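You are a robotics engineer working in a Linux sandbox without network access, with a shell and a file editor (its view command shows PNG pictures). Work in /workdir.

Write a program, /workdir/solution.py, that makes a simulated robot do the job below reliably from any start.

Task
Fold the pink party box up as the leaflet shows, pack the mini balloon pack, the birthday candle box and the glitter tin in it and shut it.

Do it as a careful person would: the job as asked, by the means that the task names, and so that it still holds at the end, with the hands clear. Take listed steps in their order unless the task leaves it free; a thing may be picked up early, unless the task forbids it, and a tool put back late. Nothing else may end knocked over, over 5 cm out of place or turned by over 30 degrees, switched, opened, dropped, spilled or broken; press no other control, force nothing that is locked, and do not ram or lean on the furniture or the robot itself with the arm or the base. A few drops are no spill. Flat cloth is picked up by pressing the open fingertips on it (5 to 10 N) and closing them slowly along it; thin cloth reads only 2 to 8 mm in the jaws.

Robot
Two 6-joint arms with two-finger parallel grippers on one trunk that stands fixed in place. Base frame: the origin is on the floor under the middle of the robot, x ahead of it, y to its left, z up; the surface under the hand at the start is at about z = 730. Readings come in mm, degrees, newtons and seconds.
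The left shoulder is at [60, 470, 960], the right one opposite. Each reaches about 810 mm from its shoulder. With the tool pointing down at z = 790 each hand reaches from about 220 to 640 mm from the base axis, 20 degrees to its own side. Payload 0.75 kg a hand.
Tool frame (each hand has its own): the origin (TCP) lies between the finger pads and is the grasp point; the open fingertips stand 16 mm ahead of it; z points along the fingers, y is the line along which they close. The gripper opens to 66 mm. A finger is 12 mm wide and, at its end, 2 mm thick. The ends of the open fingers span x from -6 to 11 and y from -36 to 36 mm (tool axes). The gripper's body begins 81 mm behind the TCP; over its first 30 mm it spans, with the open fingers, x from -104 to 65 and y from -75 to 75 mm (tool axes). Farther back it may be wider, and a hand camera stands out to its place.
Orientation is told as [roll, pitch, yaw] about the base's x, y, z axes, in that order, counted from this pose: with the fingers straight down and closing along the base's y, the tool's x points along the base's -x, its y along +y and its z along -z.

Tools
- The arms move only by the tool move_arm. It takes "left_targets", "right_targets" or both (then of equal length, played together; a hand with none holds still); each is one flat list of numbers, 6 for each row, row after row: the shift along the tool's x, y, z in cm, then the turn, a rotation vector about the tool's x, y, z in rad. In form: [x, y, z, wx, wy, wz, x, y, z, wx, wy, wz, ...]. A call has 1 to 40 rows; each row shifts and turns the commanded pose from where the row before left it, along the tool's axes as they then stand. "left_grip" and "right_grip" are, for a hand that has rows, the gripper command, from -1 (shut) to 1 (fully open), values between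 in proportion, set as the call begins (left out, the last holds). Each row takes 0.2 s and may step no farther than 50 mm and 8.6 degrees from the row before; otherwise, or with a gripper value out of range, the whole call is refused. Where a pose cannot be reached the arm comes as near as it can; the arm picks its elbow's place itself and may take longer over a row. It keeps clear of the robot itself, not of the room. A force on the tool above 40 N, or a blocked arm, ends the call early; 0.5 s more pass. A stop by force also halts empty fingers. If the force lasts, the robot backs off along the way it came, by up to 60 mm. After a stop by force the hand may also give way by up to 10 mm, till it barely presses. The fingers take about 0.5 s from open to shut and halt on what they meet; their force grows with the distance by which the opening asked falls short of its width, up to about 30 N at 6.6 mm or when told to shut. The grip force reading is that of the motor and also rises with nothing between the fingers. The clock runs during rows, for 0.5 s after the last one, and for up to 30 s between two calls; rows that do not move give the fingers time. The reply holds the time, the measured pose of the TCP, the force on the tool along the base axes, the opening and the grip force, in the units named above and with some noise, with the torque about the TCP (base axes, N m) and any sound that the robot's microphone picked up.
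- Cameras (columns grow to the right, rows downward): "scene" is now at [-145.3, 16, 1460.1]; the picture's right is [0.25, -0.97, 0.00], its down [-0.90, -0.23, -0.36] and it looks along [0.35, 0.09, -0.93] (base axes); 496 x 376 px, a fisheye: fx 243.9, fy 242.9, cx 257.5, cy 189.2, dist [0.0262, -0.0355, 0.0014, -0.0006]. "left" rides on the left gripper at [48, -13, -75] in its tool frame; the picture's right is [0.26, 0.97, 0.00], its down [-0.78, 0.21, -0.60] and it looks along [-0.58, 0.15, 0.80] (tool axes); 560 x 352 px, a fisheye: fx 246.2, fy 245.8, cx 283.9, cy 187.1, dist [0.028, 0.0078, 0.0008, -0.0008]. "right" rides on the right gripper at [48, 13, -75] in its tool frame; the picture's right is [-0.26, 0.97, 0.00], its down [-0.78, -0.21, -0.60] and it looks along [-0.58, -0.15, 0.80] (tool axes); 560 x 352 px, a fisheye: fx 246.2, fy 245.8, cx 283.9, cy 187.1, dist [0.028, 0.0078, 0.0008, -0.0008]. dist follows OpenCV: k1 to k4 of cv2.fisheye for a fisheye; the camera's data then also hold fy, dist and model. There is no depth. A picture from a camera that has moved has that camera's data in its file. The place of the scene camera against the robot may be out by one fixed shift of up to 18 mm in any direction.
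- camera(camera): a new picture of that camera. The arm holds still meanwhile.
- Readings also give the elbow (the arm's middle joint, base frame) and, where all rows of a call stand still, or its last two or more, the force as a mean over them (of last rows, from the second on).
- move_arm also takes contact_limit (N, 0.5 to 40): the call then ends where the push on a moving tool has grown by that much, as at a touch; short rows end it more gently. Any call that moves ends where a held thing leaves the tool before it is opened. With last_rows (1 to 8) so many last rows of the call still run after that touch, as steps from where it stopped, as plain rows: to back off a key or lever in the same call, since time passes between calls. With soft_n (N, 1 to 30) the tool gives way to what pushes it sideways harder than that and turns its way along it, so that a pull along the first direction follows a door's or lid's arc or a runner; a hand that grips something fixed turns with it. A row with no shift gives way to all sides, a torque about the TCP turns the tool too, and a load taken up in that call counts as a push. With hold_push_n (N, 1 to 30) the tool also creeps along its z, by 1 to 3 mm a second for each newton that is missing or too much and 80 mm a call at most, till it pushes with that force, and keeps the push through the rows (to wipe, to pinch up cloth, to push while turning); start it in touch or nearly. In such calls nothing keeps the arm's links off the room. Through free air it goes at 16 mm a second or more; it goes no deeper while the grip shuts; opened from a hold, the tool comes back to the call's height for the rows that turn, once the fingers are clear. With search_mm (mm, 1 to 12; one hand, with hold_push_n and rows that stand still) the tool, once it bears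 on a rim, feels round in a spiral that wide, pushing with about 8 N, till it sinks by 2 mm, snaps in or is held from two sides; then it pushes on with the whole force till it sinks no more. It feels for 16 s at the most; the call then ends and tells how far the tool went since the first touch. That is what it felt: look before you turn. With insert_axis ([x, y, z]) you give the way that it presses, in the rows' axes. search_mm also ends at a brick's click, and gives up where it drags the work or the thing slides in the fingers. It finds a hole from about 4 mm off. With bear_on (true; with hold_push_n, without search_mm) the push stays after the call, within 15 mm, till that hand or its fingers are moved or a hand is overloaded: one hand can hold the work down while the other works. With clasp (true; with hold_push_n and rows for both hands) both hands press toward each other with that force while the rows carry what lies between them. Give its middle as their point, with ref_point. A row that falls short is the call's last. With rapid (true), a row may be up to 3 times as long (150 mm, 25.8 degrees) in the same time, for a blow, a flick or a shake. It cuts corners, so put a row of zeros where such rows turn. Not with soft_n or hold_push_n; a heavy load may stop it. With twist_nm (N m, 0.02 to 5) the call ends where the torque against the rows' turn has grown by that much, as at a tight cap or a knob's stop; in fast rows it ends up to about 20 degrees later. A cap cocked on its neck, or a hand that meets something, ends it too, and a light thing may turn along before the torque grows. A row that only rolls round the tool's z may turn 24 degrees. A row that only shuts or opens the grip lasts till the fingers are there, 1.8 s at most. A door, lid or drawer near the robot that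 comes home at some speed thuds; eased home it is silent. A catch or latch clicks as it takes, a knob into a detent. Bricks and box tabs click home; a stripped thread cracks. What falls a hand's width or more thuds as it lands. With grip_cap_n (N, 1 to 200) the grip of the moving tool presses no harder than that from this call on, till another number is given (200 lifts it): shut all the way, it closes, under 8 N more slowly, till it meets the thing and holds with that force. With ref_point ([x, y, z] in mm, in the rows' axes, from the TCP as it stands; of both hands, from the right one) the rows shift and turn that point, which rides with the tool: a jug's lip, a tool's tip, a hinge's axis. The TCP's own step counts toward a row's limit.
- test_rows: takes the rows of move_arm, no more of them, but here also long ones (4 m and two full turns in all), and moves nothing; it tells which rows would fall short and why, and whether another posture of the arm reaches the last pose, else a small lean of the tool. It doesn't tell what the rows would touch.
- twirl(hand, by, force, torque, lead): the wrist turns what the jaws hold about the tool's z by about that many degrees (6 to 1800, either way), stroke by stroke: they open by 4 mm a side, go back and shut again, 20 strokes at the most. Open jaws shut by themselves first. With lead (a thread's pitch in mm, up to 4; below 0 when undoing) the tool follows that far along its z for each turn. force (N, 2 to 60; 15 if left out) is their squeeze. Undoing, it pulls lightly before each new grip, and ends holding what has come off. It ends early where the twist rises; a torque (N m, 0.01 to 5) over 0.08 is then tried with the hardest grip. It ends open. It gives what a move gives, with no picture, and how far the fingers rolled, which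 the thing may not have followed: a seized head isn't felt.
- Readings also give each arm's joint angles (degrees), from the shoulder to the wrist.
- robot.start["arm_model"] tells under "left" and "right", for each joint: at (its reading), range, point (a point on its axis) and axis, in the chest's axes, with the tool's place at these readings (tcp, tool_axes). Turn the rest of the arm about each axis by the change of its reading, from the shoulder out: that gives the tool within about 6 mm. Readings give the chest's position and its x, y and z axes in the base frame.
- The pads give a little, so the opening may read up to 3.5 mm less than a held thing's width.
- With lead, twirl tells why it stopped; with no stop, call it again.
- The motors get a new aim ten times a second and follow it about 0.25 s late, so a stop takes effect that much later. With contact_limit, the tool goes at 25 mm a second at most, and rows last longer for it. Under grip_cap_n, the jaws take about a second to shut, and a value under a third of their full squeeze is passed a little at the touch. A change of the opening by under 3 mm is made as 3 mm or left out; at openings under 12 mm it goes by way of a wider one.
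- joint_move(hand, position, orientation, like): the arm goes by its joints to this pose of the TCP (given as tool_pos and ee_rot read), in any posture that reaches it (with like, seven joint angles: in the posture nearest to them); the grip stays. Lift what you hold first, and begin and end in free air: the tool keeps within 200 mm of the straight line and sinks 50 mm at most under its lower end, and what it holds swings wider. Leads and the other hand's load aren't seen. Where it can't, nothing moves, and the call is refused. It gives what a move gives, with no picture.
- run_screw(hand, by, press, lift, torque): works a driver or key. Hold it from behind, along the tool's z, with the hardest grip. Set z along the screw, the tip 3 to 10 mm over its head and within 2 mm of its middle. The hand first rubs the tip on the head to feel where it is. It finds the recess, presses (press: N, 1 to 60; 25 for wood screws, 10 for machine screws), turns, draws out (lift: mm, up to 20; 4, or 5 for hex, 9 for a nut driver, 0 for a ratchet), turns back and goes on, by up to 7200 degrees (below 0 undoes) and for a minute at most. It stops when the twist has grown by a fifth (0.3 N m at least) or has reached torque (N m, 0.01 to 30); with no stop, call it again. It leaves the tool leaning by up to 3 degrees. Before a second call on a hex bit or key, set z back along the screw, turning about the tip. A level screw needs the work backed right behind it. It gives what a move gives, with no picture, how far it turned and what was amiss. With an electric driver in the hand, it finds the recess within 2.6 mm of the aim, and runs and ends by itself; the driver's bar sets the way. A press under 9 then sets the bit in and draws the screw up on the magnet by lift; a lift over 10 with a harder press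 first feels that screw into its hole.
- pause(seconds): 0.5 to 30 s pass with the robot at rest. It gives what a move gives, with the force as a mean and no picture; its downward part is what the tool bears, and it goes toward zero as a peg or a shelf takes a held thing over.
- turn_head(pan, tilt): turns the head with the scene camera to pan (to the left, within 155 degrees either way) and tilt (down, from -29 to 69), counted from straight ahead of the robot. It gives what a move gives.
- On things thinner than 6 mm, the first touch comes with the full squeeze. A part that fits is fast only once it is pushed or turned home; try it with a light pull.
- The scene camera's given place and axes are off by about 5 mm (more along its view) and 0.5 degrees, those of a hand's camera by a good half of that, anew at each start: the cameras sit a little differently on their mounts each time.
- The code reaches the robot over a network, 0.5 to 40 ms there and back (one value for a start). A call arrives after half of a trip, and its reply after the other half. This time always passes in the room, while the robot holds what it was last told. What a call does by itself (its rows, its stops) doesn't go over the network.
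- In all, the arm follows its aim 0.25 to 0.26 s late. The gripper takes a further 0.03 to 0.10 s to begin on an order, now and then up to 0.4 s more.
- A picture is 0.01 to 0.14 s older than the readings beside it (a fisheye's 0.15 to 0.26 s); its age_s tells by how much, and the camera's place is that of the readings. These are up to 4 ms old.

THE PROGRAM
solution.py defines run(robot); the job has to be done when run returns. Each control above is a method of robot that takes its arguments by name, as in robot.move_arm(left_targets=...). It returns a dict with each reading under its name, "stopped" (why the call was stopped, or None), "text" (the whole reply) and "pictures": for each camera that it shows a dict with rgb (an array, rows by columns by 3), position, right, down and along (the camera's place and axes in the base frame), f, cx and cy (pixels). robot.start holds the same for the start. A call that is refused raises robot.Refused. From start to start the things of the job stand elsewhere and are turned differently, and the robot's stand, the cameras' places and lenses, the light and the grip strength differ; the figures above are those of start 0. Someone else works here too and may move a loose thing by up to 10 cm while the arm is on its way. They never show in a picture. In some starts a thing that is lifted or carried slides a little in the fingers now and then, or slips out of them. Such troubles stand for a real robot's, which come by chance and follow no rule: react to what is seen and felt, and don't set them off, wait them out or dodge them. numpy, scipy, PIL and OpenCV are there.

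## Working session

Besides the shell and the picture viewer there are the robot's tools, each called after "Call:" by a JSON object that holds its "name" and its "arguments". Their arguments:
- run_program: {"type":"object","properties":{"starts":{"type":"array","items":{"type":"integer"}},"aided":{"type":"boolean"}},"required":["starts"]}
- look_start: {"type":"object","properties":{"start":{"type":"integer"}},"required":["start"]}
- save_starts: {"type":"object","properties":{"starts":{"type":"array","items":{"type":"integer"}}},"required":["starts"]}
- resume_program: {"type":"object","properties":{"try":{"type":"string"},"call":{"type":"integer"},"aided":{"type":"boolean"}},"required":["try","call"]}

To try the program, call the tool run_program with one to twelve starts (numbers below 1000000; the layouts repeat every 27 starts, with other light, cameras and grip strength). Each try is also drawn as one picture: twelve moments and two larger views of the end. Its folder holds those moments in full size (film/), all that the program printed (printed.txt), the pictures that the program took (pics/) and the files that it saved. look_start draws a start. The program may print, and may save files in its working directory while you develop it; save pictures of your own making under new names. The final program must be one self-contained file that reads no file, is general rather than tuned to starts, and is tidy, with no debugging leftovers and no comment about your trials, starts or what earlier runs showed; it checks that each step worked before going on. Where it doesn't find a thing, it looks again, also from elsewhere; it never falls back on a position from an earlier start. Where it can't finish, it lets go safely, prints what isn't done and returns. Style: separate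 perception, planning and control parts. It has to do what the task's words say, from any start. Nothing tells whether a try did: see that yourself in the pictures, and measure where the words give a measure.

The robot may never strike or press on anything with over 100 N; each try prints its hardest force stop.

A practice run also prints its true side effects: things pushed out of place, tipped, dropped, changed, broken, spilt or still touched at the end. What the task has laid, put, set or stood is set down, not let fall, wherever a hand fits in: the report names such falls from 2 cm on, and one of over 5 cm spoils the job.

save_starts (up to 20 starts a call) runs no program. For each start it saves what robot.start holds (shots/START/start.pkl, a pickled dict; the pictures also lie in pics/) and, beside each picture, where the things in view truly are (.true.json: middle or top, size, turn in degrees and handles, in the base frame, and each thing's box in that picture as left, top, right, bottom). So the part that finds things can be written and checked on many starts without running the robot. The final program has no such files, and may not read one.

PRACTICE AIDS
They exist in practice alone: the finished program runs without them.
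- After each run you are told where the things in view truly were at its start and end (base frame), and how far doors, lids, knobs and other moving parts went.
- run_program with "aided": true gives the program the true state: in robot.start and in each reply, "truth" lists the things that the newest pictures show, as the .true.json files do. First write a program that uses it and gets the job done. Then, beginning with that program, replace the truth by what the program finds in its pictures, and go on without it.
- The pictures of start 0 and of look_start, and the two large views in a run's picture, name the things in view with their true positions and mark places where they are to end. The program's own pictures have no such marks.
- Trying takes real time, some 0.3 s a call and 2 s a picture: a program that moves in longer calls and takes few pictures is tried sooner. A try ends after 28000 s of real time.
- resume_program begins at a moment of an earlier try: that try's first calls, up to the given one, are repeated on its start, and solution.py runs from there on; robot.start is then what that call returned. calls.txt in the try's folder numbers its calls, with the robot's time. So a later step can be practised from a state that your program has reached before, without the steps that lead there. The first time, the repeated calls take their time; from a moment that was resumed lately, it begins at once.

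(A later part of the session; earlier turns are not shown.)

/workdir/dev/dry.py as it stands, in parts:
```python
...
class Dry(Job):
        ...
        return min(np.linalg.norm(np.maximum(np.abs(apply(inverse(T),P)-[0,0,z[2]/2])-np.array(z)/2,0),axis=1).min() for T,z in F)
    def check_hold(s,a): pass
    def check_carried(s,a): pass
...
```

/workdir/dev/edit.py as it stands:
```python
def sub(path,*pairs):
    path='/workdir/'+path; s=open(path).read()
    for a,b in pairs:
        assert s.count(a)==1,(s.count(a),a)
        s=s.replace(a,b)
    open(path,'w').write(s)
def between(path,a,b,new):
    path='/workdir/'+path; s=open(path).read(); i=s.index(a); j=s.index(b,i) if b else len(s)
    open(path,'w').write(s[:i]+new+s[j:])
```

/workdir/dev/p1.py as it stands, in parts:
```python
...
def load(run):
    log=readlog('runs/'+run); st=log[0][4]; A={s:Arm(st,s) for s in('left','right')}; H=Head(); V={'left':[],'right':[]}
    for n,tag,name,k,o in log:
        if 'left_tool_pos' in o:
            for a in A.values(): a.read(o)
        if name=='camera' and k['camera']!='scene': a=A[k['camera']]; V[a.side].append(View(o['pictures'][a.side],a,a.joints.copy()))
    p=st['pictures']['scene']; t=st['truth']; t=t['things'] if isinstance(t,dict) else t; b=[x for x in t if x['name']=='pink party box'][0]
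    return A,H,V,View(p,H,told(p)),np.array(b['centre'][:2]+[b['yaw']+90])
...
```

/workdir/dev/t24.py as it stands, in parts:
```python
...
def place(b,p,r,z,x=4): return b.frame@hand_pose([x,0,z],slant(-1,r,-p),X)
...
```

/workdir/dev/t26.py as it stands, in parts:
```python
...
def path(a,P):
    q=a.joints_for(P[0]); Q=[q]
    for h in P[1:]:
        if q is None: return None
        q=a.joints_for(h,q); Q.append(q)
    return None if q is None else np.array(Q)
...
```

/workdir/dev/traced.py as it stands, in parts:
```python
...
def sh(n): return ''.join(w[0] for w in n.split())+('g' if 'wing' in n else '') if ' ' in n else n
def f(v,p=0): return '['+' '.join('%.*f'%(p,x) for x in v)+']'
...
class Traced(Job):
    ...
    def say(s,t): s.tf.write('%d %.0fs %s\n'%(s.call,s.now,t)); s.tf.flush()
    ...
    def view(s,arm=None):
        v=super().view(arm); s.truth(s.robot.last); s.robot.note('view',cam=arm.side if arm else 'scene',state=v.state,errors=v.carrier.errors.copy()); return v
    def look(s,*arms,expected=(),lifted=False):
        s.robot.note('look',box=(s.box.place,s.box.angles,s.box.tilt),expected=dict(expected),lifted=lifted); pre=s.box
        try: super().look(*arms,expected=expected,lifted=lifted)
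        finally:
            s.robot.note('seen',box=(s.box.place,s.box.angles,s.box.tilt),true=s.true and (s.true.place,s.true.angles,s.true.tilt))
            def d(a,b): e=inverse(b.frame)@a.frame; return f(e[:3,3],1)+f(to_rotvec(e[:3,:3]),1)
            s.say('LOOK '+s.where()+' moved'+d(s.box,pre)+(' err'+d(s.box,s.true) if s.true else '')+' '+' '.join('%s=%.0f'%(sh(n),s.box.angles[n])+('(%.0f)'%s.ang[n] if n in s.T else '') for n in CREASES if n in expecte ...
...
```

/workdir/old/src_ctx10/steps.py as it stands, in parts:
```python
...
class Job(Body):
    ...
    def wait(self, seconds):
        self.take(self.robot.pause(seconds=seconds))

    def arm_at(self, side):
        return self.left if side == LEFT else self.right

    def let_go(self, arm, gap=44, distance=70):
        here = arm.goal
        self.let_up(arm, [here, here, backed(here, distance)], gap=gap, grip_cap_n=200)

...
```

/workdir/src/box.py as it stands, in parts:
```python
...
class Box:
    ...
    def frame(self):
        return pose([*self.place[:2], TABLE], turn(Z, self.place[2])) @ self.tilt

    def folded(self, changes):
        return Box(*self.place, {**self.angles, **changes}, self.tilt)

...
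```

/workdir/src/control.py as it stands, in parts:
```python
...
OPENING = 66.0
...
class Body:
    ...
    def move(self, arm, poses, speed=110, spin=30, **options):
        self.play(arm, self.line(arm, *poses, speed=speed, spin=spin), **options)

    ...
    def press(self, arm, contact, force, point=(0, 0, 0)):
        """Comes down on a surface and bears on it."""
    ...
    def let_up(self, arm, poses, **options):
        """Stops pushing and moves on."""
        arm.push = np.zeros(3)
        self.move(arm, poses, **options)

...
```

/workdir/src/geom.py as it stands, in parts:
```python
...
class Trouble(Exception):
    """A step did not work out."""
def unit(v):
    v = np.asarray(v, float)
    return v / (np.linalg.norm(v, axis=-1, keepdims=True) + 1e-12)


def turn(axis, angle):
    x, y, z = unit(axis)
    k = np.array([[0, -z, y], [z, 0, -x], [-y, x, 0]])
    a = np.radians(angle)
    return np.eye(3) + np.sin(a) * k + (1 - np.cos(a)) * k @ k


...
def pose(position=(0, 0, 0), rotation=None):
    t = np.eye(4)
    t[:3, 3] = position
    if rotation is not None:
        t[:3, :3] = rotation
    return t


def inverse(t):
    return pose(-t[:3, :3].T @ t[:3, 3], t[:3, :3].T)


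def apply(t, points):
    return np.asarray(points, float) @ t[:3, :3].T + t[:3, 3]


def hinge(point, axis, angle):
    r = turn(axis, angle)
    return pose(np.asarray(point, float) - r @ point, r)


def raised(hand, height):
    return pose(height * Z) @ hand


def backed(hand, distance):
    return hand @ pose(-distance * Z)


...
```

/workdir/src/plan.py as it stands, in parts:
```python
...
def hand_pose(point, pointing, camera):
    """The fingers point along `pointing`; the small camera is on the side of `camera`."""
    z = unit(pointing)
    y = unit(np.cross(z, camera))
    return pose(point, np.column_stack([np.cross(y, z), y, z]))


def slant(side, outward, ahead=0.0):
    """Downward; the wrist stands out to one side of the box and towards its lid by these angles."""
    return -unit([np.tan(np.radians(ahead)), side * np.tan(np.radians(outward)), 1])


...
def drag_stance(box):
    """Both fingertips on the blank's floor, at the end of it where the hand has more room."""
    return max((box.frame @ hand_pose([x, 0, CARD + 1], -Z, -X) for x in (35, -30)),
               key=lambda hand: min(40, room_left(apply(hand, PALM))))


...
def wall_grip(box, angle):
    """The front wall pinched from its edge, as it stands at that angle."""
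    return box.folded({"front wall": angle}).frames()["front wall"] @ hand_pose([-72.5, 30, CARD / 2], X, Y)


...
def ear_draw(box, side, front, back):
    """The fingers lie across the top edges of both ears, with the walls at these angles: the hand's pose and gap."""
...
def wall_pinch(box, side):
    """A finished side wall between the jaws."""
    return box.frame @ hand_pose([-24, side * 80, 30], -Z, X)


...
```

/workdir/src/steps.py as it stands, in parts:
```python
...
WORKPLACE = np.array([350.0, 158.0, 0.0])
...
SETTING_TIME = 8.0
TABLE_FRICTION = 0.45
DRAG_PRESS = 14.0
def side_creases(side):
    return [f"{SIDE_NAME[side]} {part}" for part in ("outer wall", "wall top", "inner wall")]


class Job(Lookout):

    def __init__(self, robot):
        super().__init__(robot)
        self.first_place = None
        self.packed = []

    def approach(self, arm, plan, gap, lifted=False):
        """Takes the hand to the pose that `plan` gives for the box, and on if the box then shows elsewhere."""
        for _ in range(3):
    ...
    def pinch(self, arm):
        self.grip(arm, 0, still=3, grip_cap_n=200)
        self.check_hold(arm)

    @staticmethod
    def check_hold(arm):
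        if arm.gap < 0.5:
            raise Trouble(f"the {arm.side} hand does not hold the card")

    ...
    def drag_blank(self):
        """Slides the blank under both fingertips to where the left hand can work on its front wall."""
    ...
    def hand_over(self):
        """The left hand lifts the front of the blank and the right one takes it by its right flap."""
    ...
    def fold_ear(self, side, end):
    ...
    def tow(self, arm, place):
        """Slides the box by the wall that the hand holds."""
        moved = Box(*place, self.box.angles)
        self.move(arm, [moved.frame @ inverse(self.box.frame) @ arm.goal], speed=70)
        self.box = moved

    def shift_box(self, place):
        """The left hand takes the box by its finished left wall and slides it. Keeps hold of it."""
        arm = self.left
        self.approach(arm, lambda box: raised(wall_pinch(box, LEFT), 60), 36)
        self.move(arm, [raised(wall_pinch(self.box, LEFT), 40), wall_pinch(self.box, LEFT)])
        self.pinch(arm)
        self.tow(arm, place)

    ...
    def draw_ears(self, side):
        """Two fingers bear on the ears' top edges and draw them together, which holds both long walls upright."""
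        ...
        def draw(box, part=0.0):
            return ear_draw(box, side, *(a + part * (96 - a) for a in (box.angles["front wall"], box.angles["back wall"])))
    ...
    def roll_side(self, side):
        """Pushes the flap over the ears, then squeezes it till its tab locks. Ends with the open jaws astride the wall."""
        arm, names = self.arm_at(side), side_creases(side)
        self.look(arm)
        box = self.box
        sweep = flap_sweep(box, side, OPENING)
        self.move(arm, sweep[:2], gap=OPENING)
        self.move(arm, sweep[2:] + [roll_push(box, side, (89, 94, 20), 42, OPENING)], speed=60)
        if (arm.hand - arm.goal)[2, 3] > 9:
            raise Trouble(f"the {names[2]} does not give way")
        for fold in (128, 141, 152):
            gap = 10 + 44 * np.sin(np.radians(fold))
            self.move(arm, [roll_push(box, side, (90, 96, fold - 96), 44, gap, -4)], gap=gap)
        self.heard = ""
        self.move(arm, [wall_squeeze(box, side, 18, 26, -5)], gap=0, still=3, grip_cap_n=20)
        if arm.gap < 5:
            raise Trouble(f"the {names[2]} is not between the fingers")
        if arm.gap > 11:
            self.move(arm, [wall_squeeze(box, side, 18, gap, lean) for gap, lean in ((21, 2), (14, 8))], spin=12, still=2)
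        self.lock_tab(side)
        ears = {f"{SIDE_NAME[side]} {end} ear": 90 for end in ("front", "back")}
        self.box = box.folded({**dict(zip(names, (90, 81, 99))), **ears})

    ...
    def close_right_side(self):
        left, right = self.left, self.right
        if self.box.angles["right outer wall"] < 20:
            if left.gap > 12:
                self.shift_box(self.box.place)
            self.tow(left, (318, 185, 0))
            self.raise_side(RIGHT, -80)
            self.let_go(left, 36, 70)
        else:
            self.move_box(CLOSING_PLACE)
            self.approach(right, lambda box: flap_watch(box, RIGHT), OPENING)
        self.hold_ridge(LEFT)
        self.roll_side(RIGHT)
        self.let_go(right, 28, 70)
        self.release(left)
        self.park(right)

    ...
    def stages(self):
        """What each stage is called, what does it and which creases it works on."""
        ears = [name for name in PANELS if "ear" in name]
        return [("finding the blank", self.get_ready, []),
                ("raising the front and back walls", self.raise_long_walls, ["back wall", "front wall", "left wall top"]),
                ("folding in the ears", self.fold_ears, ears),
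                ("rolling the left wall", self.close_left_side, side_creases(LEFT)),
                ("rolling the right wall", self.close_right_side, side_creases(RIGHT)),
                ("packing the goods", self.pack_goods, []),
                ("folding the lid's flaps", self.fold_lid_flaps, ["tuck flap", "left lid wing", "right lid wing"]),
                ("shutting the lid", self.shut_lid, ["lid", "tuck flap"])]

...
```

View /workdir/v/a.png

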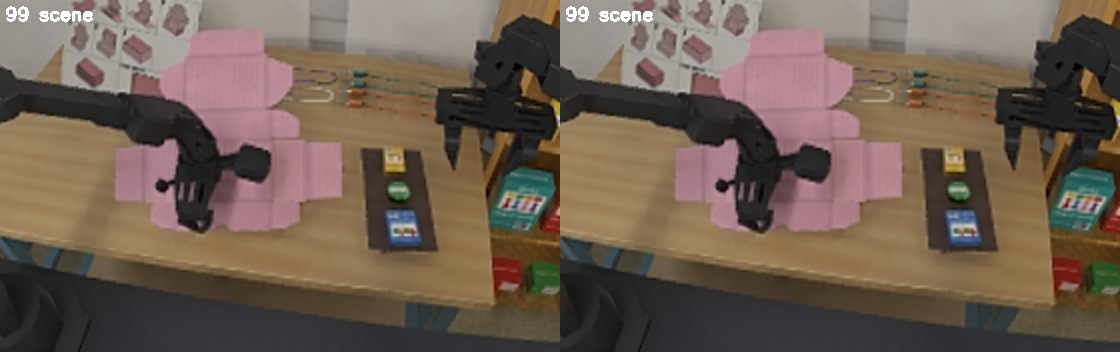

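```bash
cd /workdir && grep -n "==" runs/077_start41/trace.txt | head; cat > solution.py <<'E'
import sys; sys.path.insert(0,'/workdir/dev')
from traced import *
NOTCH=47.0
def lever_stance(box):
    panel, angle = PANELS["front wall"], np.radians(box.angles["front wall"])
    reach, height = NOTCH * np.cos(angle), NOTCH * np.sin(angle)
    inset = 14
    pivot = panel.crease - panel.out * inset - 1.2 * Y + CARD / 2 * Z
    hand = box.frame @ pose(pivot, turn(panel.axis, -2.65)) @ hand_pose(panel.out * 65.3 / 2, -Z, Y)
    return hand, inset, inset + reach - 0.09 * height
def run(robot):
    self=s=Traced(robot,resume=('077_start41',[k for k in pickle.load(open('/workdir/runs/077_start41/states.pkl','rb')) if 80<k<90][0]))
    arm, name = self.left, "front wall"
    panel, start = PANELS[name], 0
    self.approach(arm, lambda box: raised(lever_stance(box)[0], 45), OPENING)
    stance, inset, span = lever_stance(self.box)
    axes, fresh = self.box.frame[:3, :3], True
    inner, top = -np.sign(stance[:3, 1] @ axes @ panel.out), 55
    self.move(arm, [raised(stance, 30)])
    self.press(arm, stance, 20)
    arm.aim, arm.trim[:], arm.push_point = arm.joints.copy(), 0, np.array([1.2, inner * 32, 0])
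    self.move(arm, [pose(axes @ panel.out * ((65.3 - span) / 2 + 1)) @ arm.goal], gap=0, grip_cap_n=13, still=6)
    hand, tip = arm.hand, np.array([1.2, inner * arm.gap / 2, 0])
    arm.aim, arm.trim[:], arm.push_point = arm.joints.copy(), 0, tip
    def at(roll):
        shift = inner * inset * (np.cos(start) - np.cos(start + np.radians(1.2 * roll))) / 2
        return hinge(apply(hand, tip), axes @ panel.axis, roll) @ hand @ pose([0, shift, 0])
    self.move(arm, [at(1.1)], still=1)
    for r in (10,20,30,40,48,55):
        self.move(arm, [at(r)], spin=40, grip_cap_n=10); s.say('A'+f(apply(inverse(s.box.frame)@arm.hand,[0,inner*arm.gap/2,0]),1))
    self.move(arm, [at(top - r) for r in (6, 12, 18)], spin=40); s.say('A'+f(apply(inverse(s.box.frame)@arm.hand,[0,inner*arm.gap/2,0]),1))
    self.let_up(arm, [raised(arm.goal, h) for h in (6, 14, 60)], gap=arm.gap + 12, grip_cap_n=200)
    self.move(arm, [raised(stance, 100)], gap=OPENING)
    self.look(arm, expected={name: 30})
E
```

```text
1:0 0s == get_ready
22:57 92s == raise_long_walls
23:57 92s == drag_blank
44:83 115s == lever_front_wall
60:101 136s == lever_front_wall
```

Call:
{"name": "resume_program", "arguments": {"try": "077_start41", "call": 83, "aided": true}}

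```text
start 41: the program ran to its end; ended at 142 s after 23 calls; force stops 0; side effects: none; picture: runs/078_start41/film.png
truly, at the start (base frame, mm): pink party box middle [437.0, 256.0, 731.0], turned -75.0 degrees; mini balloon pack middle [417.0, -91.0, 747.0], turned 102.0 degrees; pink party box inside top [441.0, 257.0, 733.0], turned -75.0 degrees; birthday candle box middle [585.0, -68.0, 747.0], turned 95.0 degrees; glitter tin middle [501.0, -80.0, 747.0], turned 98.0 degrees; pink party box front wall middle [361.0, 236.0, 731.0], turned to 0.0 degrees (shut 90.0, open 0.0); goods board middle [501.0, -80.0, 734.0], turned 98.0 degrees; pink party box left front ear middle [336.0, 335.0, 731.0], turned to -0.0 degrees (shut 90.0, open 0.0); pink party box right front ear middle [388.0, 137.0, 731.0], turned to -0.0 degrees (shut 90.0, open 0.0); pink party box left outer wall middle [408.0, 363.0, 731.0], turned to -0.0 degrees (shut 90.0, open 0.0); pink party box right outer wall middle [465.0, 149.0, 731.0], turned to -0.0 degrees (shut 90.0, open 0.0); pink party box back wall middle [513.0, 276.0, 731.0], turned to -0.0 degrees (shut 90.0, open 0.0); pink party box left wall top middle [400.0, 393.0, 731.0], turned to -0.0 degrees (shut 90.0, open 0.0); pink party box right wall top middle [473.0, 119.0, 731.0], turned to -0.0 degrees (shut 90.0, open 0.0); pink party box left back ear middle [486.0, 375.0, 731.0], turned to 0.0 degrees (shut 90.0, open 0.0); pink party box right back ear middle [538.0, 177.0, 731.0], turned to 0.0 degrees (shut 90.0, open 0.0)
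truly, at the end (base frame, mm): pink party box middle [409.0, 230.0, 732.0], turned -80.0 degrees; mini balloon pack middle [417.0, -91.0, 747.0], turned 102.0 degrees; pink party box inside top [413.0, 231.0, 733.0], turned -80.0 degrees; birthday candle box middle [585.0, -68.0, 747.0], turned 95.0 degrees; glitter tin middle [501.0, -80.0, 747.0], turned 98.0 degrees; pink party box front wall middle [336.0, 218.0, 745.0], turned to 30.1 degrees (shut 90.0, open 0.0); pink party box right front ear middle [353.0, 117.0, 745.0], turned to 0.1 degrees (shut 90.0, open 0.0); pink party box left front ear middle [320.0, 319.0, 745.0], turned to 0.1 degrees (shut 90.0, open 0.0); pink party box right outer wall middle [428.0, 121.0, 732.0], turned to 0.1 degrees (shut 90.0, open 0.0); pink party box left outer wall middle [391.0, 340.0, 732.0], turned to 0.2 degrees (shut 90.0, open 0.0); pink party box back wall middle [488.0, 243.0, 732.0], turned to -0.0 degrees (shut 90.0, open 0.0); pink party box right wall top middle [433.0, 90.0, 732.0], turned to -0.0 degrees (shut 90.0, open 0.0); pink party box left wall top middle [386.0, 370.0, 732.0], turned to -0.0 degrees (shut 90.0, open 0.0); pink party box right back ear middle [503.0, 142.0, 732.0], turned to 0.0 degrees (shut 90.0, open 0.0); pink party box left back ear middle [469.0, 344.0, 732.0], turned to 0.1 degrees (shut 90.0, open 0.0); pink party box right inner wall middle [438.0, 61.0, 732.0], turned to -0.0 degrees (shut 90.0, open 0.0)
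truly, parts that move: pink party box front wall turns from 90 (shut) to 0 (open) degrees: 0 at the start, 0 to 64.1 on the way, 30.1 at the end; pink party box left front ear turns from 90 (shut) to 0 (open) degrees: -0 at the start, -0 to 0.1 on the way, 0.1 at the end; pink party box right front ear turns from 90 (shut) to 0 (open) degrees: -0 at the start, -0 to 0.1 on the way, 0.1 at the end; pink party box left outer wall turns from 90 (shut) to 0 (open) degrees: -0 at the start, -0 to 0.3 on the way, 0.2 at the end; pink party box right outer wall turns from 90 (shut) to 0 (open) degrees: -0 at the start, -0 to 0.2 on the way, 0.1 at the end; pink party box back wall turns from 90 (shut) to 0 (open) degrees: -0 at the start, -0 to 0.1 on the way, -0 at the end; pink party box left wall top turns from 90 (shut) to 0 (open) degrees: -0 at the start, -0 to -0 on the way, -0 at the end; pink party box right wall top turns from 90 (shut) to 0 (open) degrees: -0 at the start, -0 to -0 on the way, -0 at the end
```

```bash
cd /workdir && cut -c1-150 $(ls -d runs/* | tail -1)/trace.txt
```

```text
84 118s swing<approach:30 l [-74 -4 46] e[0 -0 0] g66.0 F[5 -6 -4]  box[410 231 9 0]
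87 119s LOOK approach:31 moved[0.3 -0.3 0.0][-0.0 0.0 -0.0] err[-4.1 -3.4 -0.4][0.0 -0.0 0.0] 
88 120s  l [-75 -3 31] e[-1 1 -0] g66.0 F[0 1 3] 
89 121s glide l [-73 -3 10] e[1 -2 1] g66.0 F[-3 6 4] 
90 122s glide l [-74 -6 2] e[0 -1 1] g66.0 F[-4 5 6] 
91 123s press l [-74 -6 2] e[0 -1 1] g65.7 F[-3 5 23] 
92 124s press l [-74 -6 2] e[0 -1 -0] g65.7 F[1 0 21] 
93 126s  l [-74 -5 2] e[-1 0 -0] g55.4 F[2 -2 21]  box[406 230 9 0]
94 127s  l [-74 -5 3] e[0 0 -0] g55.1 F[-3 5 19] 
95 128s  l [-74 -5 7] e[0 0 0] g54.5 F[-4 6 21] fw=12
95 128s A[-46.3 -2.2 3.6]
96 130s  l [-72 -5 12] e[0 0 0] g53.8 F[-3 1 22] fw=25
96 130s A[-46.2 -2.2 3.7]
97 131s  l [-70 -5 16] e[0 0 0] g52.5 F[-6 7 23] fw=36
97 131s A[-45.8 -2.3 3.9]
98 132s  l [-67 -5 20] e[0 0 1] g50.5 F[-8 9 26] fw=48
98 132s A[-46.2 -2.3 4.2]
99 134s  l [-65 -5 22] e[-1 0 1] g48.8 F[-11 10 27] fw=57
99 134s A[-46.8 -2.4 4.6]
100 135s  l [-62 -5 24] e[-1 -0 2] g47.2 F[-10 9 29] fw=64
100 135s A[-46.8 -2.6 4.8]
101 137s  l [-73 -5 18] e[-4 -0 -1] g45.2 F[0 -0 26] fw=40
101 137s A[-53.0 -2.4 4.3]
102 138s  l [-74 -6 77] e[-3 -2 -1] g57.1 F[1 -1 -5] fw=30 box[409 230 10 0]
103 140s  l [-74 -4 100] e[-0 -1 -1] g66.0 F[5 -6 -3] 
105 142s  
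106 142s LOOK  moved[-1.2 -0.2 -0.0][-0.0 0.0 0.9] err[-4.6 -3.0 -0.3][0.0 0.1 -0.0] fw=31(30)
```

```bash
cd /workdir/runs && sed -n '/^2[45][0-9] /p;/^26[0-6] /p' 077_start44/trace.txt | sed 's/<close_left_side//' | cut -c1-150 | tail -19; sed -n '/^3[23][0-9] /p' 077_start44/trace.txt | sed 's/<close_right_side//' | cut -c1-150 | head -14; sed -n '/^3[67][0-9] /p' 077_start44/trace.txt | grep raise_side | sed 's/<close_right_side//' | cut -c1-150;  grep -E "^29[0-8] " 077_start38/trace.txt | sed 's/<close_right_side//' | cut -c1-150
```

```text
247 413s == draw_ears[-1]
248 415s swing<approach:30<draw_ears r [4 -101 116] e[-2 0 -1] g45.0 F[7 11 -5] 
251 416s LOOK approach:31<draw_ears moved[-2.3 -4.1 -0.0][0.0 0.0 -0.2] err[0.2 2.6 0.0][0.0 -0.1 0.1] 
252 417s draw_ears:293 r [4 -69 66] e[1 -0 -1] g45.0 F[-5 -9 5] 
253 418s press<draw_ears:294 r [7 -71 63] e[1 1 3] g45.0 F[-2 -6 4] 
254 419s press<draw_ears:294 r [1 -68 54] e[-2 0 0] g45.0 F[-7 -8 7] bw=78 rbe=87
255 420s press<draw_ears:294 r [-0 -66 53] e[-3 2 -0] g44.6 F[-3 -5 10] 
256 421s draw_ears:298 r [0 -66 53] e[-2 2 3] g44.5 F[1 2 10] rbe=90
257 422s draw_ears:299 r [-0 -67 50] e[-2 1 0] g33.8 F[-2 -4 11] fw=83 bw=82
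258 423s draw_ears:298 r [0 -66 50] e[-1 2 4] g33.4 F[3 3 14] 
259 424s draw_ears:299 r [0 -68 46] e[-1 1 0] g22.0 F[1 0 12] fw=88 bw=86 rbe=87
260 425s draw_ears:298 r [0 -67 46] e[0 2 5] g21.7 F[-2 -4 16] 
261 426s draw_ears:299 r [0 -68 43] e[-0 1 1] g12.0 F[-1 -3 14] fw=93 bw=90
261 426s == roll_side[1]
263 427s roll_side:305 
264 427s LOOK roll_side:305 moved[0.7 -0.2 -0.0][0.0 0.0 -0.1] err[0.6 2.1 0.4][0.2 -0.3 0.3] rfe=85(80)
265 429s roll_side:308 l [-14 199 64] e[-1 2 -0] g65.7 F[2 -1 3] 
266 433s roll_side:309 l [-14 78 55] e[1 5 13] g65.7 F[4 -6 -2] lfe=89 lbe=89 low=82 lwt=89 liw=14 STOP stopped in row 14 (left hand): the force on th
266 433s CLEAR stopped in row 14 (left hand): the force on the tool passed its limit at 40 N (the readings are from after the stop)
320 521s pinch:37<close_left_side l [-15 83 23] e[-0 1 -2] g8.4 F[6 -7 -1] rfe=67
321 523s close_left_side:354 r [-4 -116 120] e[-2 1 -1] g30.2 F[7 8 -5] fw=87 bw=87 box[347 140 1 1]
321 523s == close_right_side
322 524s tow:244 l [-16 83 23] e[-0 1 -2] g8.4 F[5 -5 -0]  box[318 184 -1 1]
322 524s == raise_side[-1, -80]
323 528s swing<approach:30<raise_side r [-10 -200 76] e[1 -0 -2] g40.3 F[7 9 -5] 
326 529s LOOK approach:31<raise_side moved[0.9 1.6 0.0][-0.0 0.0 -0.7] err[1.5 1.8 -1.6][-0.6 -0.1 0.0] 
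327 531s raise_side:265 r [-12 -156 34] e[0 -1 -1] g40.3 F[-5 -10 3] rbe=66
328 532s pinch:37<raise_side r [-12 -155 34] e[0 0 -1] g1.7 F[-3 -7 3] rwt=54 riw=4
329 535s raise_side:270 r [-11 -130 51] e[13 -20 -16] g2.7 F[-9 -31 -8] lwt=91 liw=90 row=14 rwt=84 riw=-1 box[326 114 1 13]
330 540s raise_side:272 rfe=70 rbe=70 row=19 rwt=82
331 541s raise_side:273 r [-12 -137 58] e[3 -7 -6] g1.9 F[7 11 -5] lwt=86 liw=94 row=21 rwt=64 box[318 107 -1 7]
332 543s let_go<raise_side:274 r [-13 -125 127] e[0 -2 -1] g29.8 F[-1 -1 -5] lwt=82 liw=98 box[316 104 -0 1]
334 544s raise_side:276 
360 597s swing<approach:30<raise_side r [-8 -193 92] e[1 1 0] g39.9 F[2 2 4] 
363 598s LOOK approach:31<raise_side moved[-2.0 1.2 -0.0][0.0 -0.0 -0.6] err[1.2 2.4 -0.4][-0.1 -0.4 0.1] rwt=37(46) riw=7(1)
364 600s raise_side:265 r [-10 -155 33] e[3 0 -1] g39.9 F[-4 -10 4] 
365 602s pinch:37<raise_side r [-10 -152 34] e[3 3 -0] g1.7 F[-1 -3 3] rwt=49 riw=3
366 604s raise_side:270 r [-11 -97 85] e[4 -4 -3] g1.9 F[-7 -18 -0] rfe=86 rbe=86 row=70 rwt=30 riw=-4 box[314 104 -1 3]
367 609s raise_side:272 
368 610s raise_side:273 r [-10 -120 75] e[1 -0 -1] g1.7 F[8 13 -4] row=50 rwt=36 box[313 100 -1 3]
369 612s let_go<raise_side:274 r [-15 -117 130] e[-2 1 -1] g29.8 F[-0 -1 -5] rwt=41 riw=-0 box[314 100 -0 -1]
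371 613s raise_side:276 
372 613s LOOK raise_side:276 moved[-0.7 -3.4 0.0][-0.0 0.0 -0.5] err[1.0 2.9 0.7][-1.9 -0.2 -0.7] row=37 rwt=36(41) riw=5(-0)
290 472s roll_side:309 r [-9 -69 45] e[3 -0 2] g65.7 F[-6 -16 4] rfe=90 rbe=90 row=90 rwt=99 riw=9
291 472s roll_side:314 r [-9 -62 37] e[3 -2 4] g45.4 F[-8 -22 7] riw=24
292 473s roll_side:314 r [-8 -65 31] e[4 -1 5] g38.0 F[7 14 1] riw=34
293 474s roll_side:314 r [-8 -69 29] e[5 -0 9] g29.0 F[4 11 1] riw=47 box[316 105 -1 -0]
294 476s roll_side:316 r [-7 -73 28] e[5 -1 11] g21.0 F[-9 -22 13] riw=59
295 478s roll_side:320 r [-8 -77 30] e[5 1 11] g12.6 F[6 10 3] rwt=75 riw=97
296 481s lock_tab:329<roll_side r [-8 -79 28] e[5 1 10] g9.9 F[-1 -6 11] rwt=70 riw=110
297 482s lock_tab:332<roll_side r [-8 -79 27] e[5 1 16] g9.2 F[5 11 8] rwt=74 riw=107
298 484s lock_tab:335<roll_side r [-7 -78 24] e[6 2 10] g9.9 F[7 11 1] rwt=80 riw=100 HEARD click
```

```bash
cd /workdir && python3 - <<'E'
import sys; sys.path.insert(0,'dev')
from edit import *
between('src/plan.py',"def lever_stance(","def wall_grip(",'''def lever_stance(box):
    """One fingertip inside the front wall's crease, the other beyond its edge: the pose, the first one's inset, the span.

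    A flat wall is taken at its thumb notch, which leaves the jaws more room."""
    panel, angle = PANELS["front wall"], np.radians(box.angles["front wall"])
    length, aside = (47.0, -1.2) if angle < 0.15 else (panel.length, 30.0)
    reach, height = length * np.cos(angle), length * np.sin(angle)
    inset = np.clip(61 - reach, 6, 16)
    pivot = panel.crease - panel.out * inset + aside * Y + CARD / 2 * Z
    hand = box.frame @ pose(pivot, turn(panel.axis, -2.65)) @ hand_pose(panel.out * 65.3 / 2, -Z, Y)
    return hand, inset, inset + reach - 0.09 * height


''')
between('src/steps.py',"    def drag_blank(","    def hand_over(",'''    def drag_blank(self):
        """Slides the blank under both fingertips to where the left hand can work on its front wall."""
        arm, goal = self.left, np.array([np.clip(self.first_place[0] - 35, 364, 415), 220])
        for _ in range(4):
            if (np.abs(self.box.place[:2] - goal) < [14, 16]).all():
                return
            self.approach(arm, lambda box: raised(drag_stance(box), 70), OPENING)
            self.press(arm, drag_stance(self.box), DRAG_PRESS)
            way, start = np.array([*(goal - self.box.place[:2]), 0]), arm.hand
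            arm.push = arm.push + DRAG_PRESS * TABLE_FRICTION * unit(way)
            self.move(arm, [pose(way + 4 * unit(way)) @ arm.goal], speed=60)
            self.box = Box(*(self.box.place + (arm.hand - start)[:3, 3] * [1, 1, 0]), self.box.angles)
            arm.push = -DRAG_PRESS * Z
            self.move(arm, [arm.hand])
            self.let_up(arm, [raised(arm.goal, 12), raised(arm.goal, 70)])
            self.look(arm)

    def lever_front_wall(self):
        """The jaws squeeze between the wall's edge and the card inside its crease, and the hand rolls."""
        arm, name = self.left, "front wall"
        panel, start = PANELS[name], np.radians(self.box.angles[name])
        self.approach(arm, lambda box: raised(lever_stance(box)[0], 45 + panel.length * np.sin(start)), OPENING)
        stance, inset, span = lever_stance(self.box)
        axes, fresh = self.box.frame[:3, :3], start < 0.15
        inner, top = -np.sign(stance[:3, 1] @ axes @ panel.out), 55 if fresh else 52
        self.move(arm, [raised(stance, 30 + panel.length * np.sin(start))])
        self.press(arm, stance, 20)
        arm.aim, arm.trim[:], arm.push_point = arm.joints.copy(), 0, np.array([1.2, inner * 32, 0])
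        self.move(arm, [pose(axes @ panel.out * ((65.3 - span) / 2 + 1)) @ arm.goal], gap=0, grip_cap_n=13, still=6)
        hand, tip = arm.hand, np.array([1.2, inner * arm.gap / 2, 0])
        arm.aim, arm.trim[:], arm.push_point = arm.joints.copy(), 0, tip

        def at(roll):
            shift = inner * inset * (np.cos(start) - np.cos(start + np.radians(1.15 * roll))) / 2
            return hinge(apply(hand, tip), axes @ panel.axis, roll) @ hand @ pose([0, shift, 0])
        if fresh:
            self.move(arm, [at(1.1)], still=1)
        self.move(arm, [at(r) for r in np.linspace(0, top, 11)[1:]], spin=40, still=2 if fresh else 18, grip_cap_n=10)
        if arm.gap > 35:
            rest = 0.6 * (np.degrees(start) + 1.15 * top) - 8
            self.let_up(arm, [raised(at(top - back), lift) for back, lift in ((3, 6), (9, 12), (18, 24), (24, 60))],
                        gap=arm.gap + 12, grip_cap_n=200, spin=40)
        else:
            rest = 74
            self.let_up(arm, [raised(arm.hand, 6)])
            self.let_go(arm, arm.gap + 14, 80)
        self.move(arm, [raised(stance, 100)], gap=OPENING)
        self.look(arm, expected={name: rest})

    def raise_front_wall(self):
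        """Pinches the wall, turns the blank straight and folds the wall far over. Keeps hold of it."""
        arm = self.left
        overhang = max(0, PANELS["front wall"].length * np.cos(np.radians(self.box.angles["front wall"])) - 24)
        self.approach(arm, lambda box: raised(pose(-overhang * box.frame[:3, 0]) @ wall_grip(box, 85), 70), OPENING)
        grip = wall_grip(self.box, 85)
        wide = pose(-overhang * self.box.frame[:3, 0]) @ grip
        self.move(arm, [raised(wide, 40), raised(wide, -1), raised(grip, -1)])
        self.move(arm, [grip], gap=0, grip_cap_n=200, still=3)
        self.check_hold(arm)
        self.tow(arm, (360, 210, 0))
        self.move(arm, [wall_grip(self.box, a) for a in np.linspace(85, 141, 8)[1:]], spin=25)
        self.wait(SETTING_TIME)
        self.move(arm, [wall_grip(self.box, a) for a in np.linspace(141, 85, 8)[1:]], spin=25)
        self.box = self.box.folded({"front wall": 85})

''')
between('src/plan.py',"def ear_draw(","def wall_pinch(",'''def ear_draw(box, side, part):
    """The fingers lie across the top edges of both ears and have drawn them that part of the way: pose and gap."""
    name = SIDE_NAME[side]
    goal = {"front wall": 92.5, "back wall": 94.5, name + " front ear": 104, name + " back ear": 104}
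    frames = box.folded({crease: box.angles[crease] + part * (goal[crease] - box.angles[crease]) for crease in goal}).frames()
    a, b = (apply(frames[f"{name} {end} ear"], [sign * 95.5, side * 116.6, CARD / 2])
            for end, sign in (("front", -1), ("back", 1)))
    hand = hand_pose((a + b) / 2, box.frame[:3, :3] @ slant(side, 48), side * box.frame[:3, 1])
    return hand @ pose([-8, 0, 9]), np.linalg.norm(a - b) - 8


''')
between('src/steps.py',"        arm = self.arm_at(side)\n\n        def draw(","    def roll_side(",'''        arm = self.arm_at(side)
        self.approach(arm, lambda box: raised(backed(ear_draw(box, side, 0)[0], 50), 30), ear_draw(self.box, side, 0)[1])
        stance, gap = ear_draw(self.box, side, 0)
        self.move(arm, [raised(stance, 14)], gap=gap)
        self.press(arm, stance, 6)
        for part in (0.33, 0.67, 1):
            stance, gap = ear_draw(self.box, side, part)
            arm.push = -(6 + 6 * part) * Z
            self.move(arm, [stance])
            self.grip(arm, gap, still=1)
        self.box = self.box.folded({"front wall": 88, "back wall": 88})

''')
E
grep -n "==" runs/077_start38/trace.txt | grep draw; cat > solution.py <<'E'
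import sys; sys.path.insert(0,'/workdir/dev')
from traced import *
class T(Traced):
    def play(s,a,*x,**k):
        super().play(a,*x,**k); s.view()
        s.say('   '+' '.join('%s=%.0f%s'%(sh(n),s.ang[n],'' if n in s.T else '?') for n in('front wall','back wall','right front ear','right back ear'))+f(s.true.place)+f(s.right.hand[:3,3]))
def run(robot):
    S=[int(l.split()[0]) for l in open('/workdir/runs/077_start38/trace.txt') if '== draw_ears' in l][0]
    s=T(robot,resume=('077_start38',S)); right=s.right
    s.draw_ears(RIGHT); s.roll_side(LEFT); s.pinch(s.left)
    s.let_up(right, [raised(right.hand, 12), raised(backed(right.hand, 60), 40)], gap=30)
    s.look(right,expected={'right front ear':80,'right back ear':80})
E
```

```text
179:232 394s == draw_ears[-1]
```

Call:
{"name": "resume_program", "arguments": {"try": "077_start38", "call": 232, "aided": true}}

```text
start 38: the program ran to its end; ended at 435 s after 56 calls; force stops 0; side effects: partybox left side is still touched; partybox left inner is still touched; picture: runs/079_start38/film.png
truly, at the start (base frame, mm): pink party box middle [335.0, 290.0, 731.0], turned -92.0 degrees; mini balloon pack middle [280.0, -64.0, 747.0], turned 84.0 degrees; pink party box inside top [339.0, 290.0, 733.0], turned -92.0 degrees; birthday candle box middle [448.0, -94.0, 747.0], turned 77.0 degrees; glitter tin middle [364.0, -79.0, 747.0], turned 80.0 degrees; goods board middle [364.0, -79.0, 734.0], turned 80.0 degrees; pink party box back wall middle [414.0, 288.0, 731.0], turned to -0.0 degrees (shut 90.0, open 0.0); pink party box left outer wall middle [338.0, 401.0, 731.0], turned to -0.0 degrees (shut 90.0, open 0.0); pink party box left back ear middle [415.0, 390.0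, 731.0], turned to 0.0 degrees (shut 90.0, open 0.0); pink party box front wall middle [256.0, 293.0, 731.0], turned to 0.0 degrees (shut 90.0, open 0.0); pink party box right inner wall middle [329.0, 119.0, 731.0], turned to -0.0 degrees (shut 90.0, open 0.0); pink party box left wall top middle [339.0, 432.0, 731.0], turned to -0.0 degrees (shut 90.0, open 0.0); pink party box left front ear middle [260.0, 395.0, 731.0], turned to -0.0 degrees (shut 90.0, open 0.0); pink party box left inner wall middle [340.0, 462.0, 731.0], turned to -0.0 degrees (shut 90.0, open 0.0); pink party box right outer wall middle [331.0, 179.0, 731.0], turned to -0.0 degrees (shut 90.0, open 0.0); pink party box right wall top middle [330.0, 149.0, 731.0], turned to -0.0 degrees (shut 90.0, open 0.0)
truly, at the end (base frame, mm): pink party box middle [346.0, 157.0, 732.0], turned -89.0 degrees; mini balloon pack middle [280.0, -64.0, 747.0], turned 84.0 degrees; pink party box inside top [350.0, 157.0, 733.0], turned -89.0 degrees; birthday candle box middle [448.0, -94.0, 747.0], turned 77.0 degrees; glitter tin middle [364.0, -79.0, 747.0], turned 80.0 degrees; pink party box left inner wall middle [344.0, 234.0, 761.0], turned to 98.6 degrees (shut 90.0, open 0.0); pink party box left outer wall middle [344.0, 240.0, 760.0], turned to 89.6 degrees (shut 90.0, open 0.0); pink party box left front ear middle [314.0, 237.0, 759.0], turned to 89.4 degrees (shut 90.0, open 0.0); pink party box left wall top middle [344.0, 237.0, 788.0], turned to 81.8 degrees (shut 90.0, open 0.0); pink party box left back ear middle [375.0, 238.0, 759.0], turned to 89.4 degrees (shut 90.0, open 0.0); pink party box right lid wing middle [404.0, 66.0, 837.0], turned to -0.6 degrees (shut 90.0, open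 0.0); pink party box front wall middle [293.0, 156.0, 759.0], turned to 87.6 degrees (shut 90.0, open 0.0); pink party box left lid wing middle [401.0, 250.0, 838.0], turned to 0.2 degrees (shut 90.0, open 0.0); pink party box back wall middle [399.0, 158.0, 760.0], turned to 87.6 degrees (shut 90.0, open 0.0); pink party box right front ear middle [317.0, 73.0, 758.0], turned to 79.9 degrees (shut 90.0, open 0.0); pink party box right back ear middle [378.0, 75.0, 759.0], turned to 82.0 degrees (shut 90.0, open 0.0)
truly, parts that move: pink party box back wall turns from 90 (shut) to 0 (open) degrees: -0 at the start, -0.2 to 135.3 on the way, 87.6 at the end; pink party box left outer wall turns from 90 (shut) to 0 (open) degrees: -0 at the start, -0.2 to 90.5 on the way, 89.6 at the end; pink party box left back ear turns from 90 (shut) to 0 (open) degrees: 0 at the start, -1.2 to 143.2 on the way, 89.4 at the end; pink party box front wall turns from 90 (shut) to 0 (open) degrees: 0 at the start, 0 to 139 on the way, 87.6 at the end; pink party box right inner wall turns from 90 (shut) to 0 (open) degrees: -0 at the start, -0 to 2.8 on the way, 0.8 at the end; pink party box left wall top turns from 90 (shut) to 0 (open) degrees: -0 at the start, -0.2 to 97.6 on the way, 81.8 at the end; pink party box left front ear turns from 90 (shut) to 0 (open) degrees: -0 at the start, -6.1 to 138.5 on the way, 89.4 at the end; pink party box left inner wall turns from 90 (shut) to 0 (open) degrees: -0 at the start, -1.9 to 109.5 on the way, 98.6 at the end
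```

```bash
cd /workdir && cut -c1-150 $(ls -d runs/* | tail -1)/trace.txt | grep -E "s     |LOOK|HEARD|STOP|roll_side:.* l " | cut -d' ' -f3-
```

```text
LOOK approach:31<draw_ears moved[-1.7 -3.3 -0.0][0.0 -0.0 -0.2] err[0.8 2.1 -0.0][-0.0 -0.1 0.2] lfe=88(82) rfe=85(80)
LOOK roll_side:301 moved[0.6 2.0 -0.0][-0.0 0.0 1.6] err[0.9 1.5 0.2][-0.1 -0.4 0.2] rbe=84(92)
roll_side:304 l [-10 195 66] e[3 -1 3] g65.7 F[1 -1 3] 
roll_side:305 l [-10 71 46] e[3 -2 3] g65.7 F[-2 3 4] lfe=90 lbe=90 low=90 lwt=96 liw=10
roll_side:310 l [-11 64 36] e[2 0 4] g44.7 F[-4 6 4] liw=26
roll_side:310 l [-10 67 28] e[3 -0 3] g38.0 F[1 -2 5] liw=40
roll_side:310 l [-9 72 22] e[4 1 2] g31.5 F[1 -2 4] liw=54
roll_side:312 l [-10 74 20] e[3 1 3] g23.3 F[-4 5 8] liw=65
roll_side:316 l [-10 80 21] e[3 1 2] g9.7 F[6 -6 -4] lwt=71 liw=110
lock_tab:325<roll_side l [-10 82 20] e[3 0 2] g10.1 F[-5 7 8] lwt=82 liw=99 rfe=90 HEARD click
LOOK  moved[0.1 2.6 0.0][0.0 -0.0 -0.1] err[1.4 2.1 -0.5][-0.0 0.0 0.0] rfe=78(80) rbe=79(82)
```

```bash
cd /workdir && grep -E "s +fw=.*rfe=.*\]\[" $(ls -d runs/* | tail -1)/trace.txt | cut -d' ' -f1,6- | awk 'NR%2==1' | cut -c1-80
```

```text
234 fw=79? bw=73? rfe=80 rbe=82[346 152 -0][352 49 845]
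241 fw=78 bw=73 rfe=80 rbe=82[346 152 -0][352 79 789]
245 fw=78 bw=76 rfe=80 rbe=85[346 152 -0][346 86 781]
249 fw=78 bw=77 rfe=84 rbe=90[346 152 -0][346 89 781]
253 fw=80 bw=80 rfe=88 rbe=92[346 153 -0][347 92 779]
257 fw=83 bw=82 rfe=90 rbe=93[346 155 1][349 95 776]
264 fw=86 bw=85 rfe=90 rbe=92[346 155 1][349 95 774]
268 fw=86 bw=85? rfe=90 rbe=92[346 155 1][349 96 774]
272 fw=86 bw=85? rfe=90 rbe=92[346 155 1][350 96 774]
276 fw=86 bw=85? rfe=90 rbe=92[346 155 1][350 96 773]
281 fw=87 bw=85? rfe=90 rbe=92[346 155 1][350 96 773]
285 fw=88 bw=87 rfe=80 rbe=82[346 157 1][350 53 855]
```

```bash
cd /workdir && python3 - <<'E'
import sys; sys.path.insert(0,'dev')
from edit import *
sub('src/plan.py',('"front wall": 92.5, "back wall": 94.5','"front wall": 94, "back wall": 95.5'))
sub('src/steps.py',('''    def check_hold(arm):
        if arm.gap < 0.5:''','''    def check_hold(arm, least=0.5):
        if arm.gap < least:'''),
('''        if arm.gap < 5:
            raise Trouble(f"the {names[2]} is not between the fingers")
''','''        self.check_hold(arm, 5)
'''),
('''raised(backed(right.hand, 60), 40)], gap=30)
''','''raised(backed(right.hand, 60), 40)], gap=30)
        self.look(right, expected={name: 80 for name in ears_of(RIGHT)})
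'''),
('''                self.shift_box(self.box.place)
''','''                self.shift_box(WORKPLACE)
            for end in ("back", "front"):
                if self.box.angles[f"right {end} ear"] < 73:
                    self.fold_ear(RIGHT, end)
'''),
('''        ears = {f"{SIDE_NAME[side]} {end} ear": 90 for end in ("front", "back")}
        self.box = box.folded({**dict(zip(names, (90, 81, 99))), **ears})''','''        self.box = box.folded(dict(zip(names + ears_of(side), (90, 83, 97, 90, 90))))'''),
('''class Job(Lookout):
''','''def ears_of(side):
    return [f"{SIDE_NAME[side]} {end} ear" for end in ("front", "back")]


class Job(Lookout):
'''),
('''        ears = [name for name in PANELS if "ear" in name]
''',''),("self.fold_ears, ears)","self.fold_ears, ears_of(LEFT) + ears_of(RIGHT))"),
("self.close_right_side, side_creases(RIGHT))","self.close_right_side, side_creases(RIGHT) + ears_of(RIGHT))"))
sub('dev/dry.py',("def check_hold(s,a)","def check_hold(s,*a)"))
E
cat > solution.py <<'E'
import sys; sys.path.insert(0,'/workdir/dev')
from traced import *
def run(robot):
    Traced(robot).run()
E
python3 dev/dry.py 22 25 14 5 18 8 24 2>&1 | tail -12
```

```text
22 [265. 278. -36.] raise_side/blank 6
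25 [442. 234.  31.] lever_front_wall/stand 6
14 [437. 256.  15.] calibrate/shelf 0 raise_side/blank 6
5 [470. 286.   3.] 
18 [416. 221.  22.] raise_side/blank 8
8 [341. 203. -25.] pick_up/plat 12
24 [316. 146. -22.] 
```

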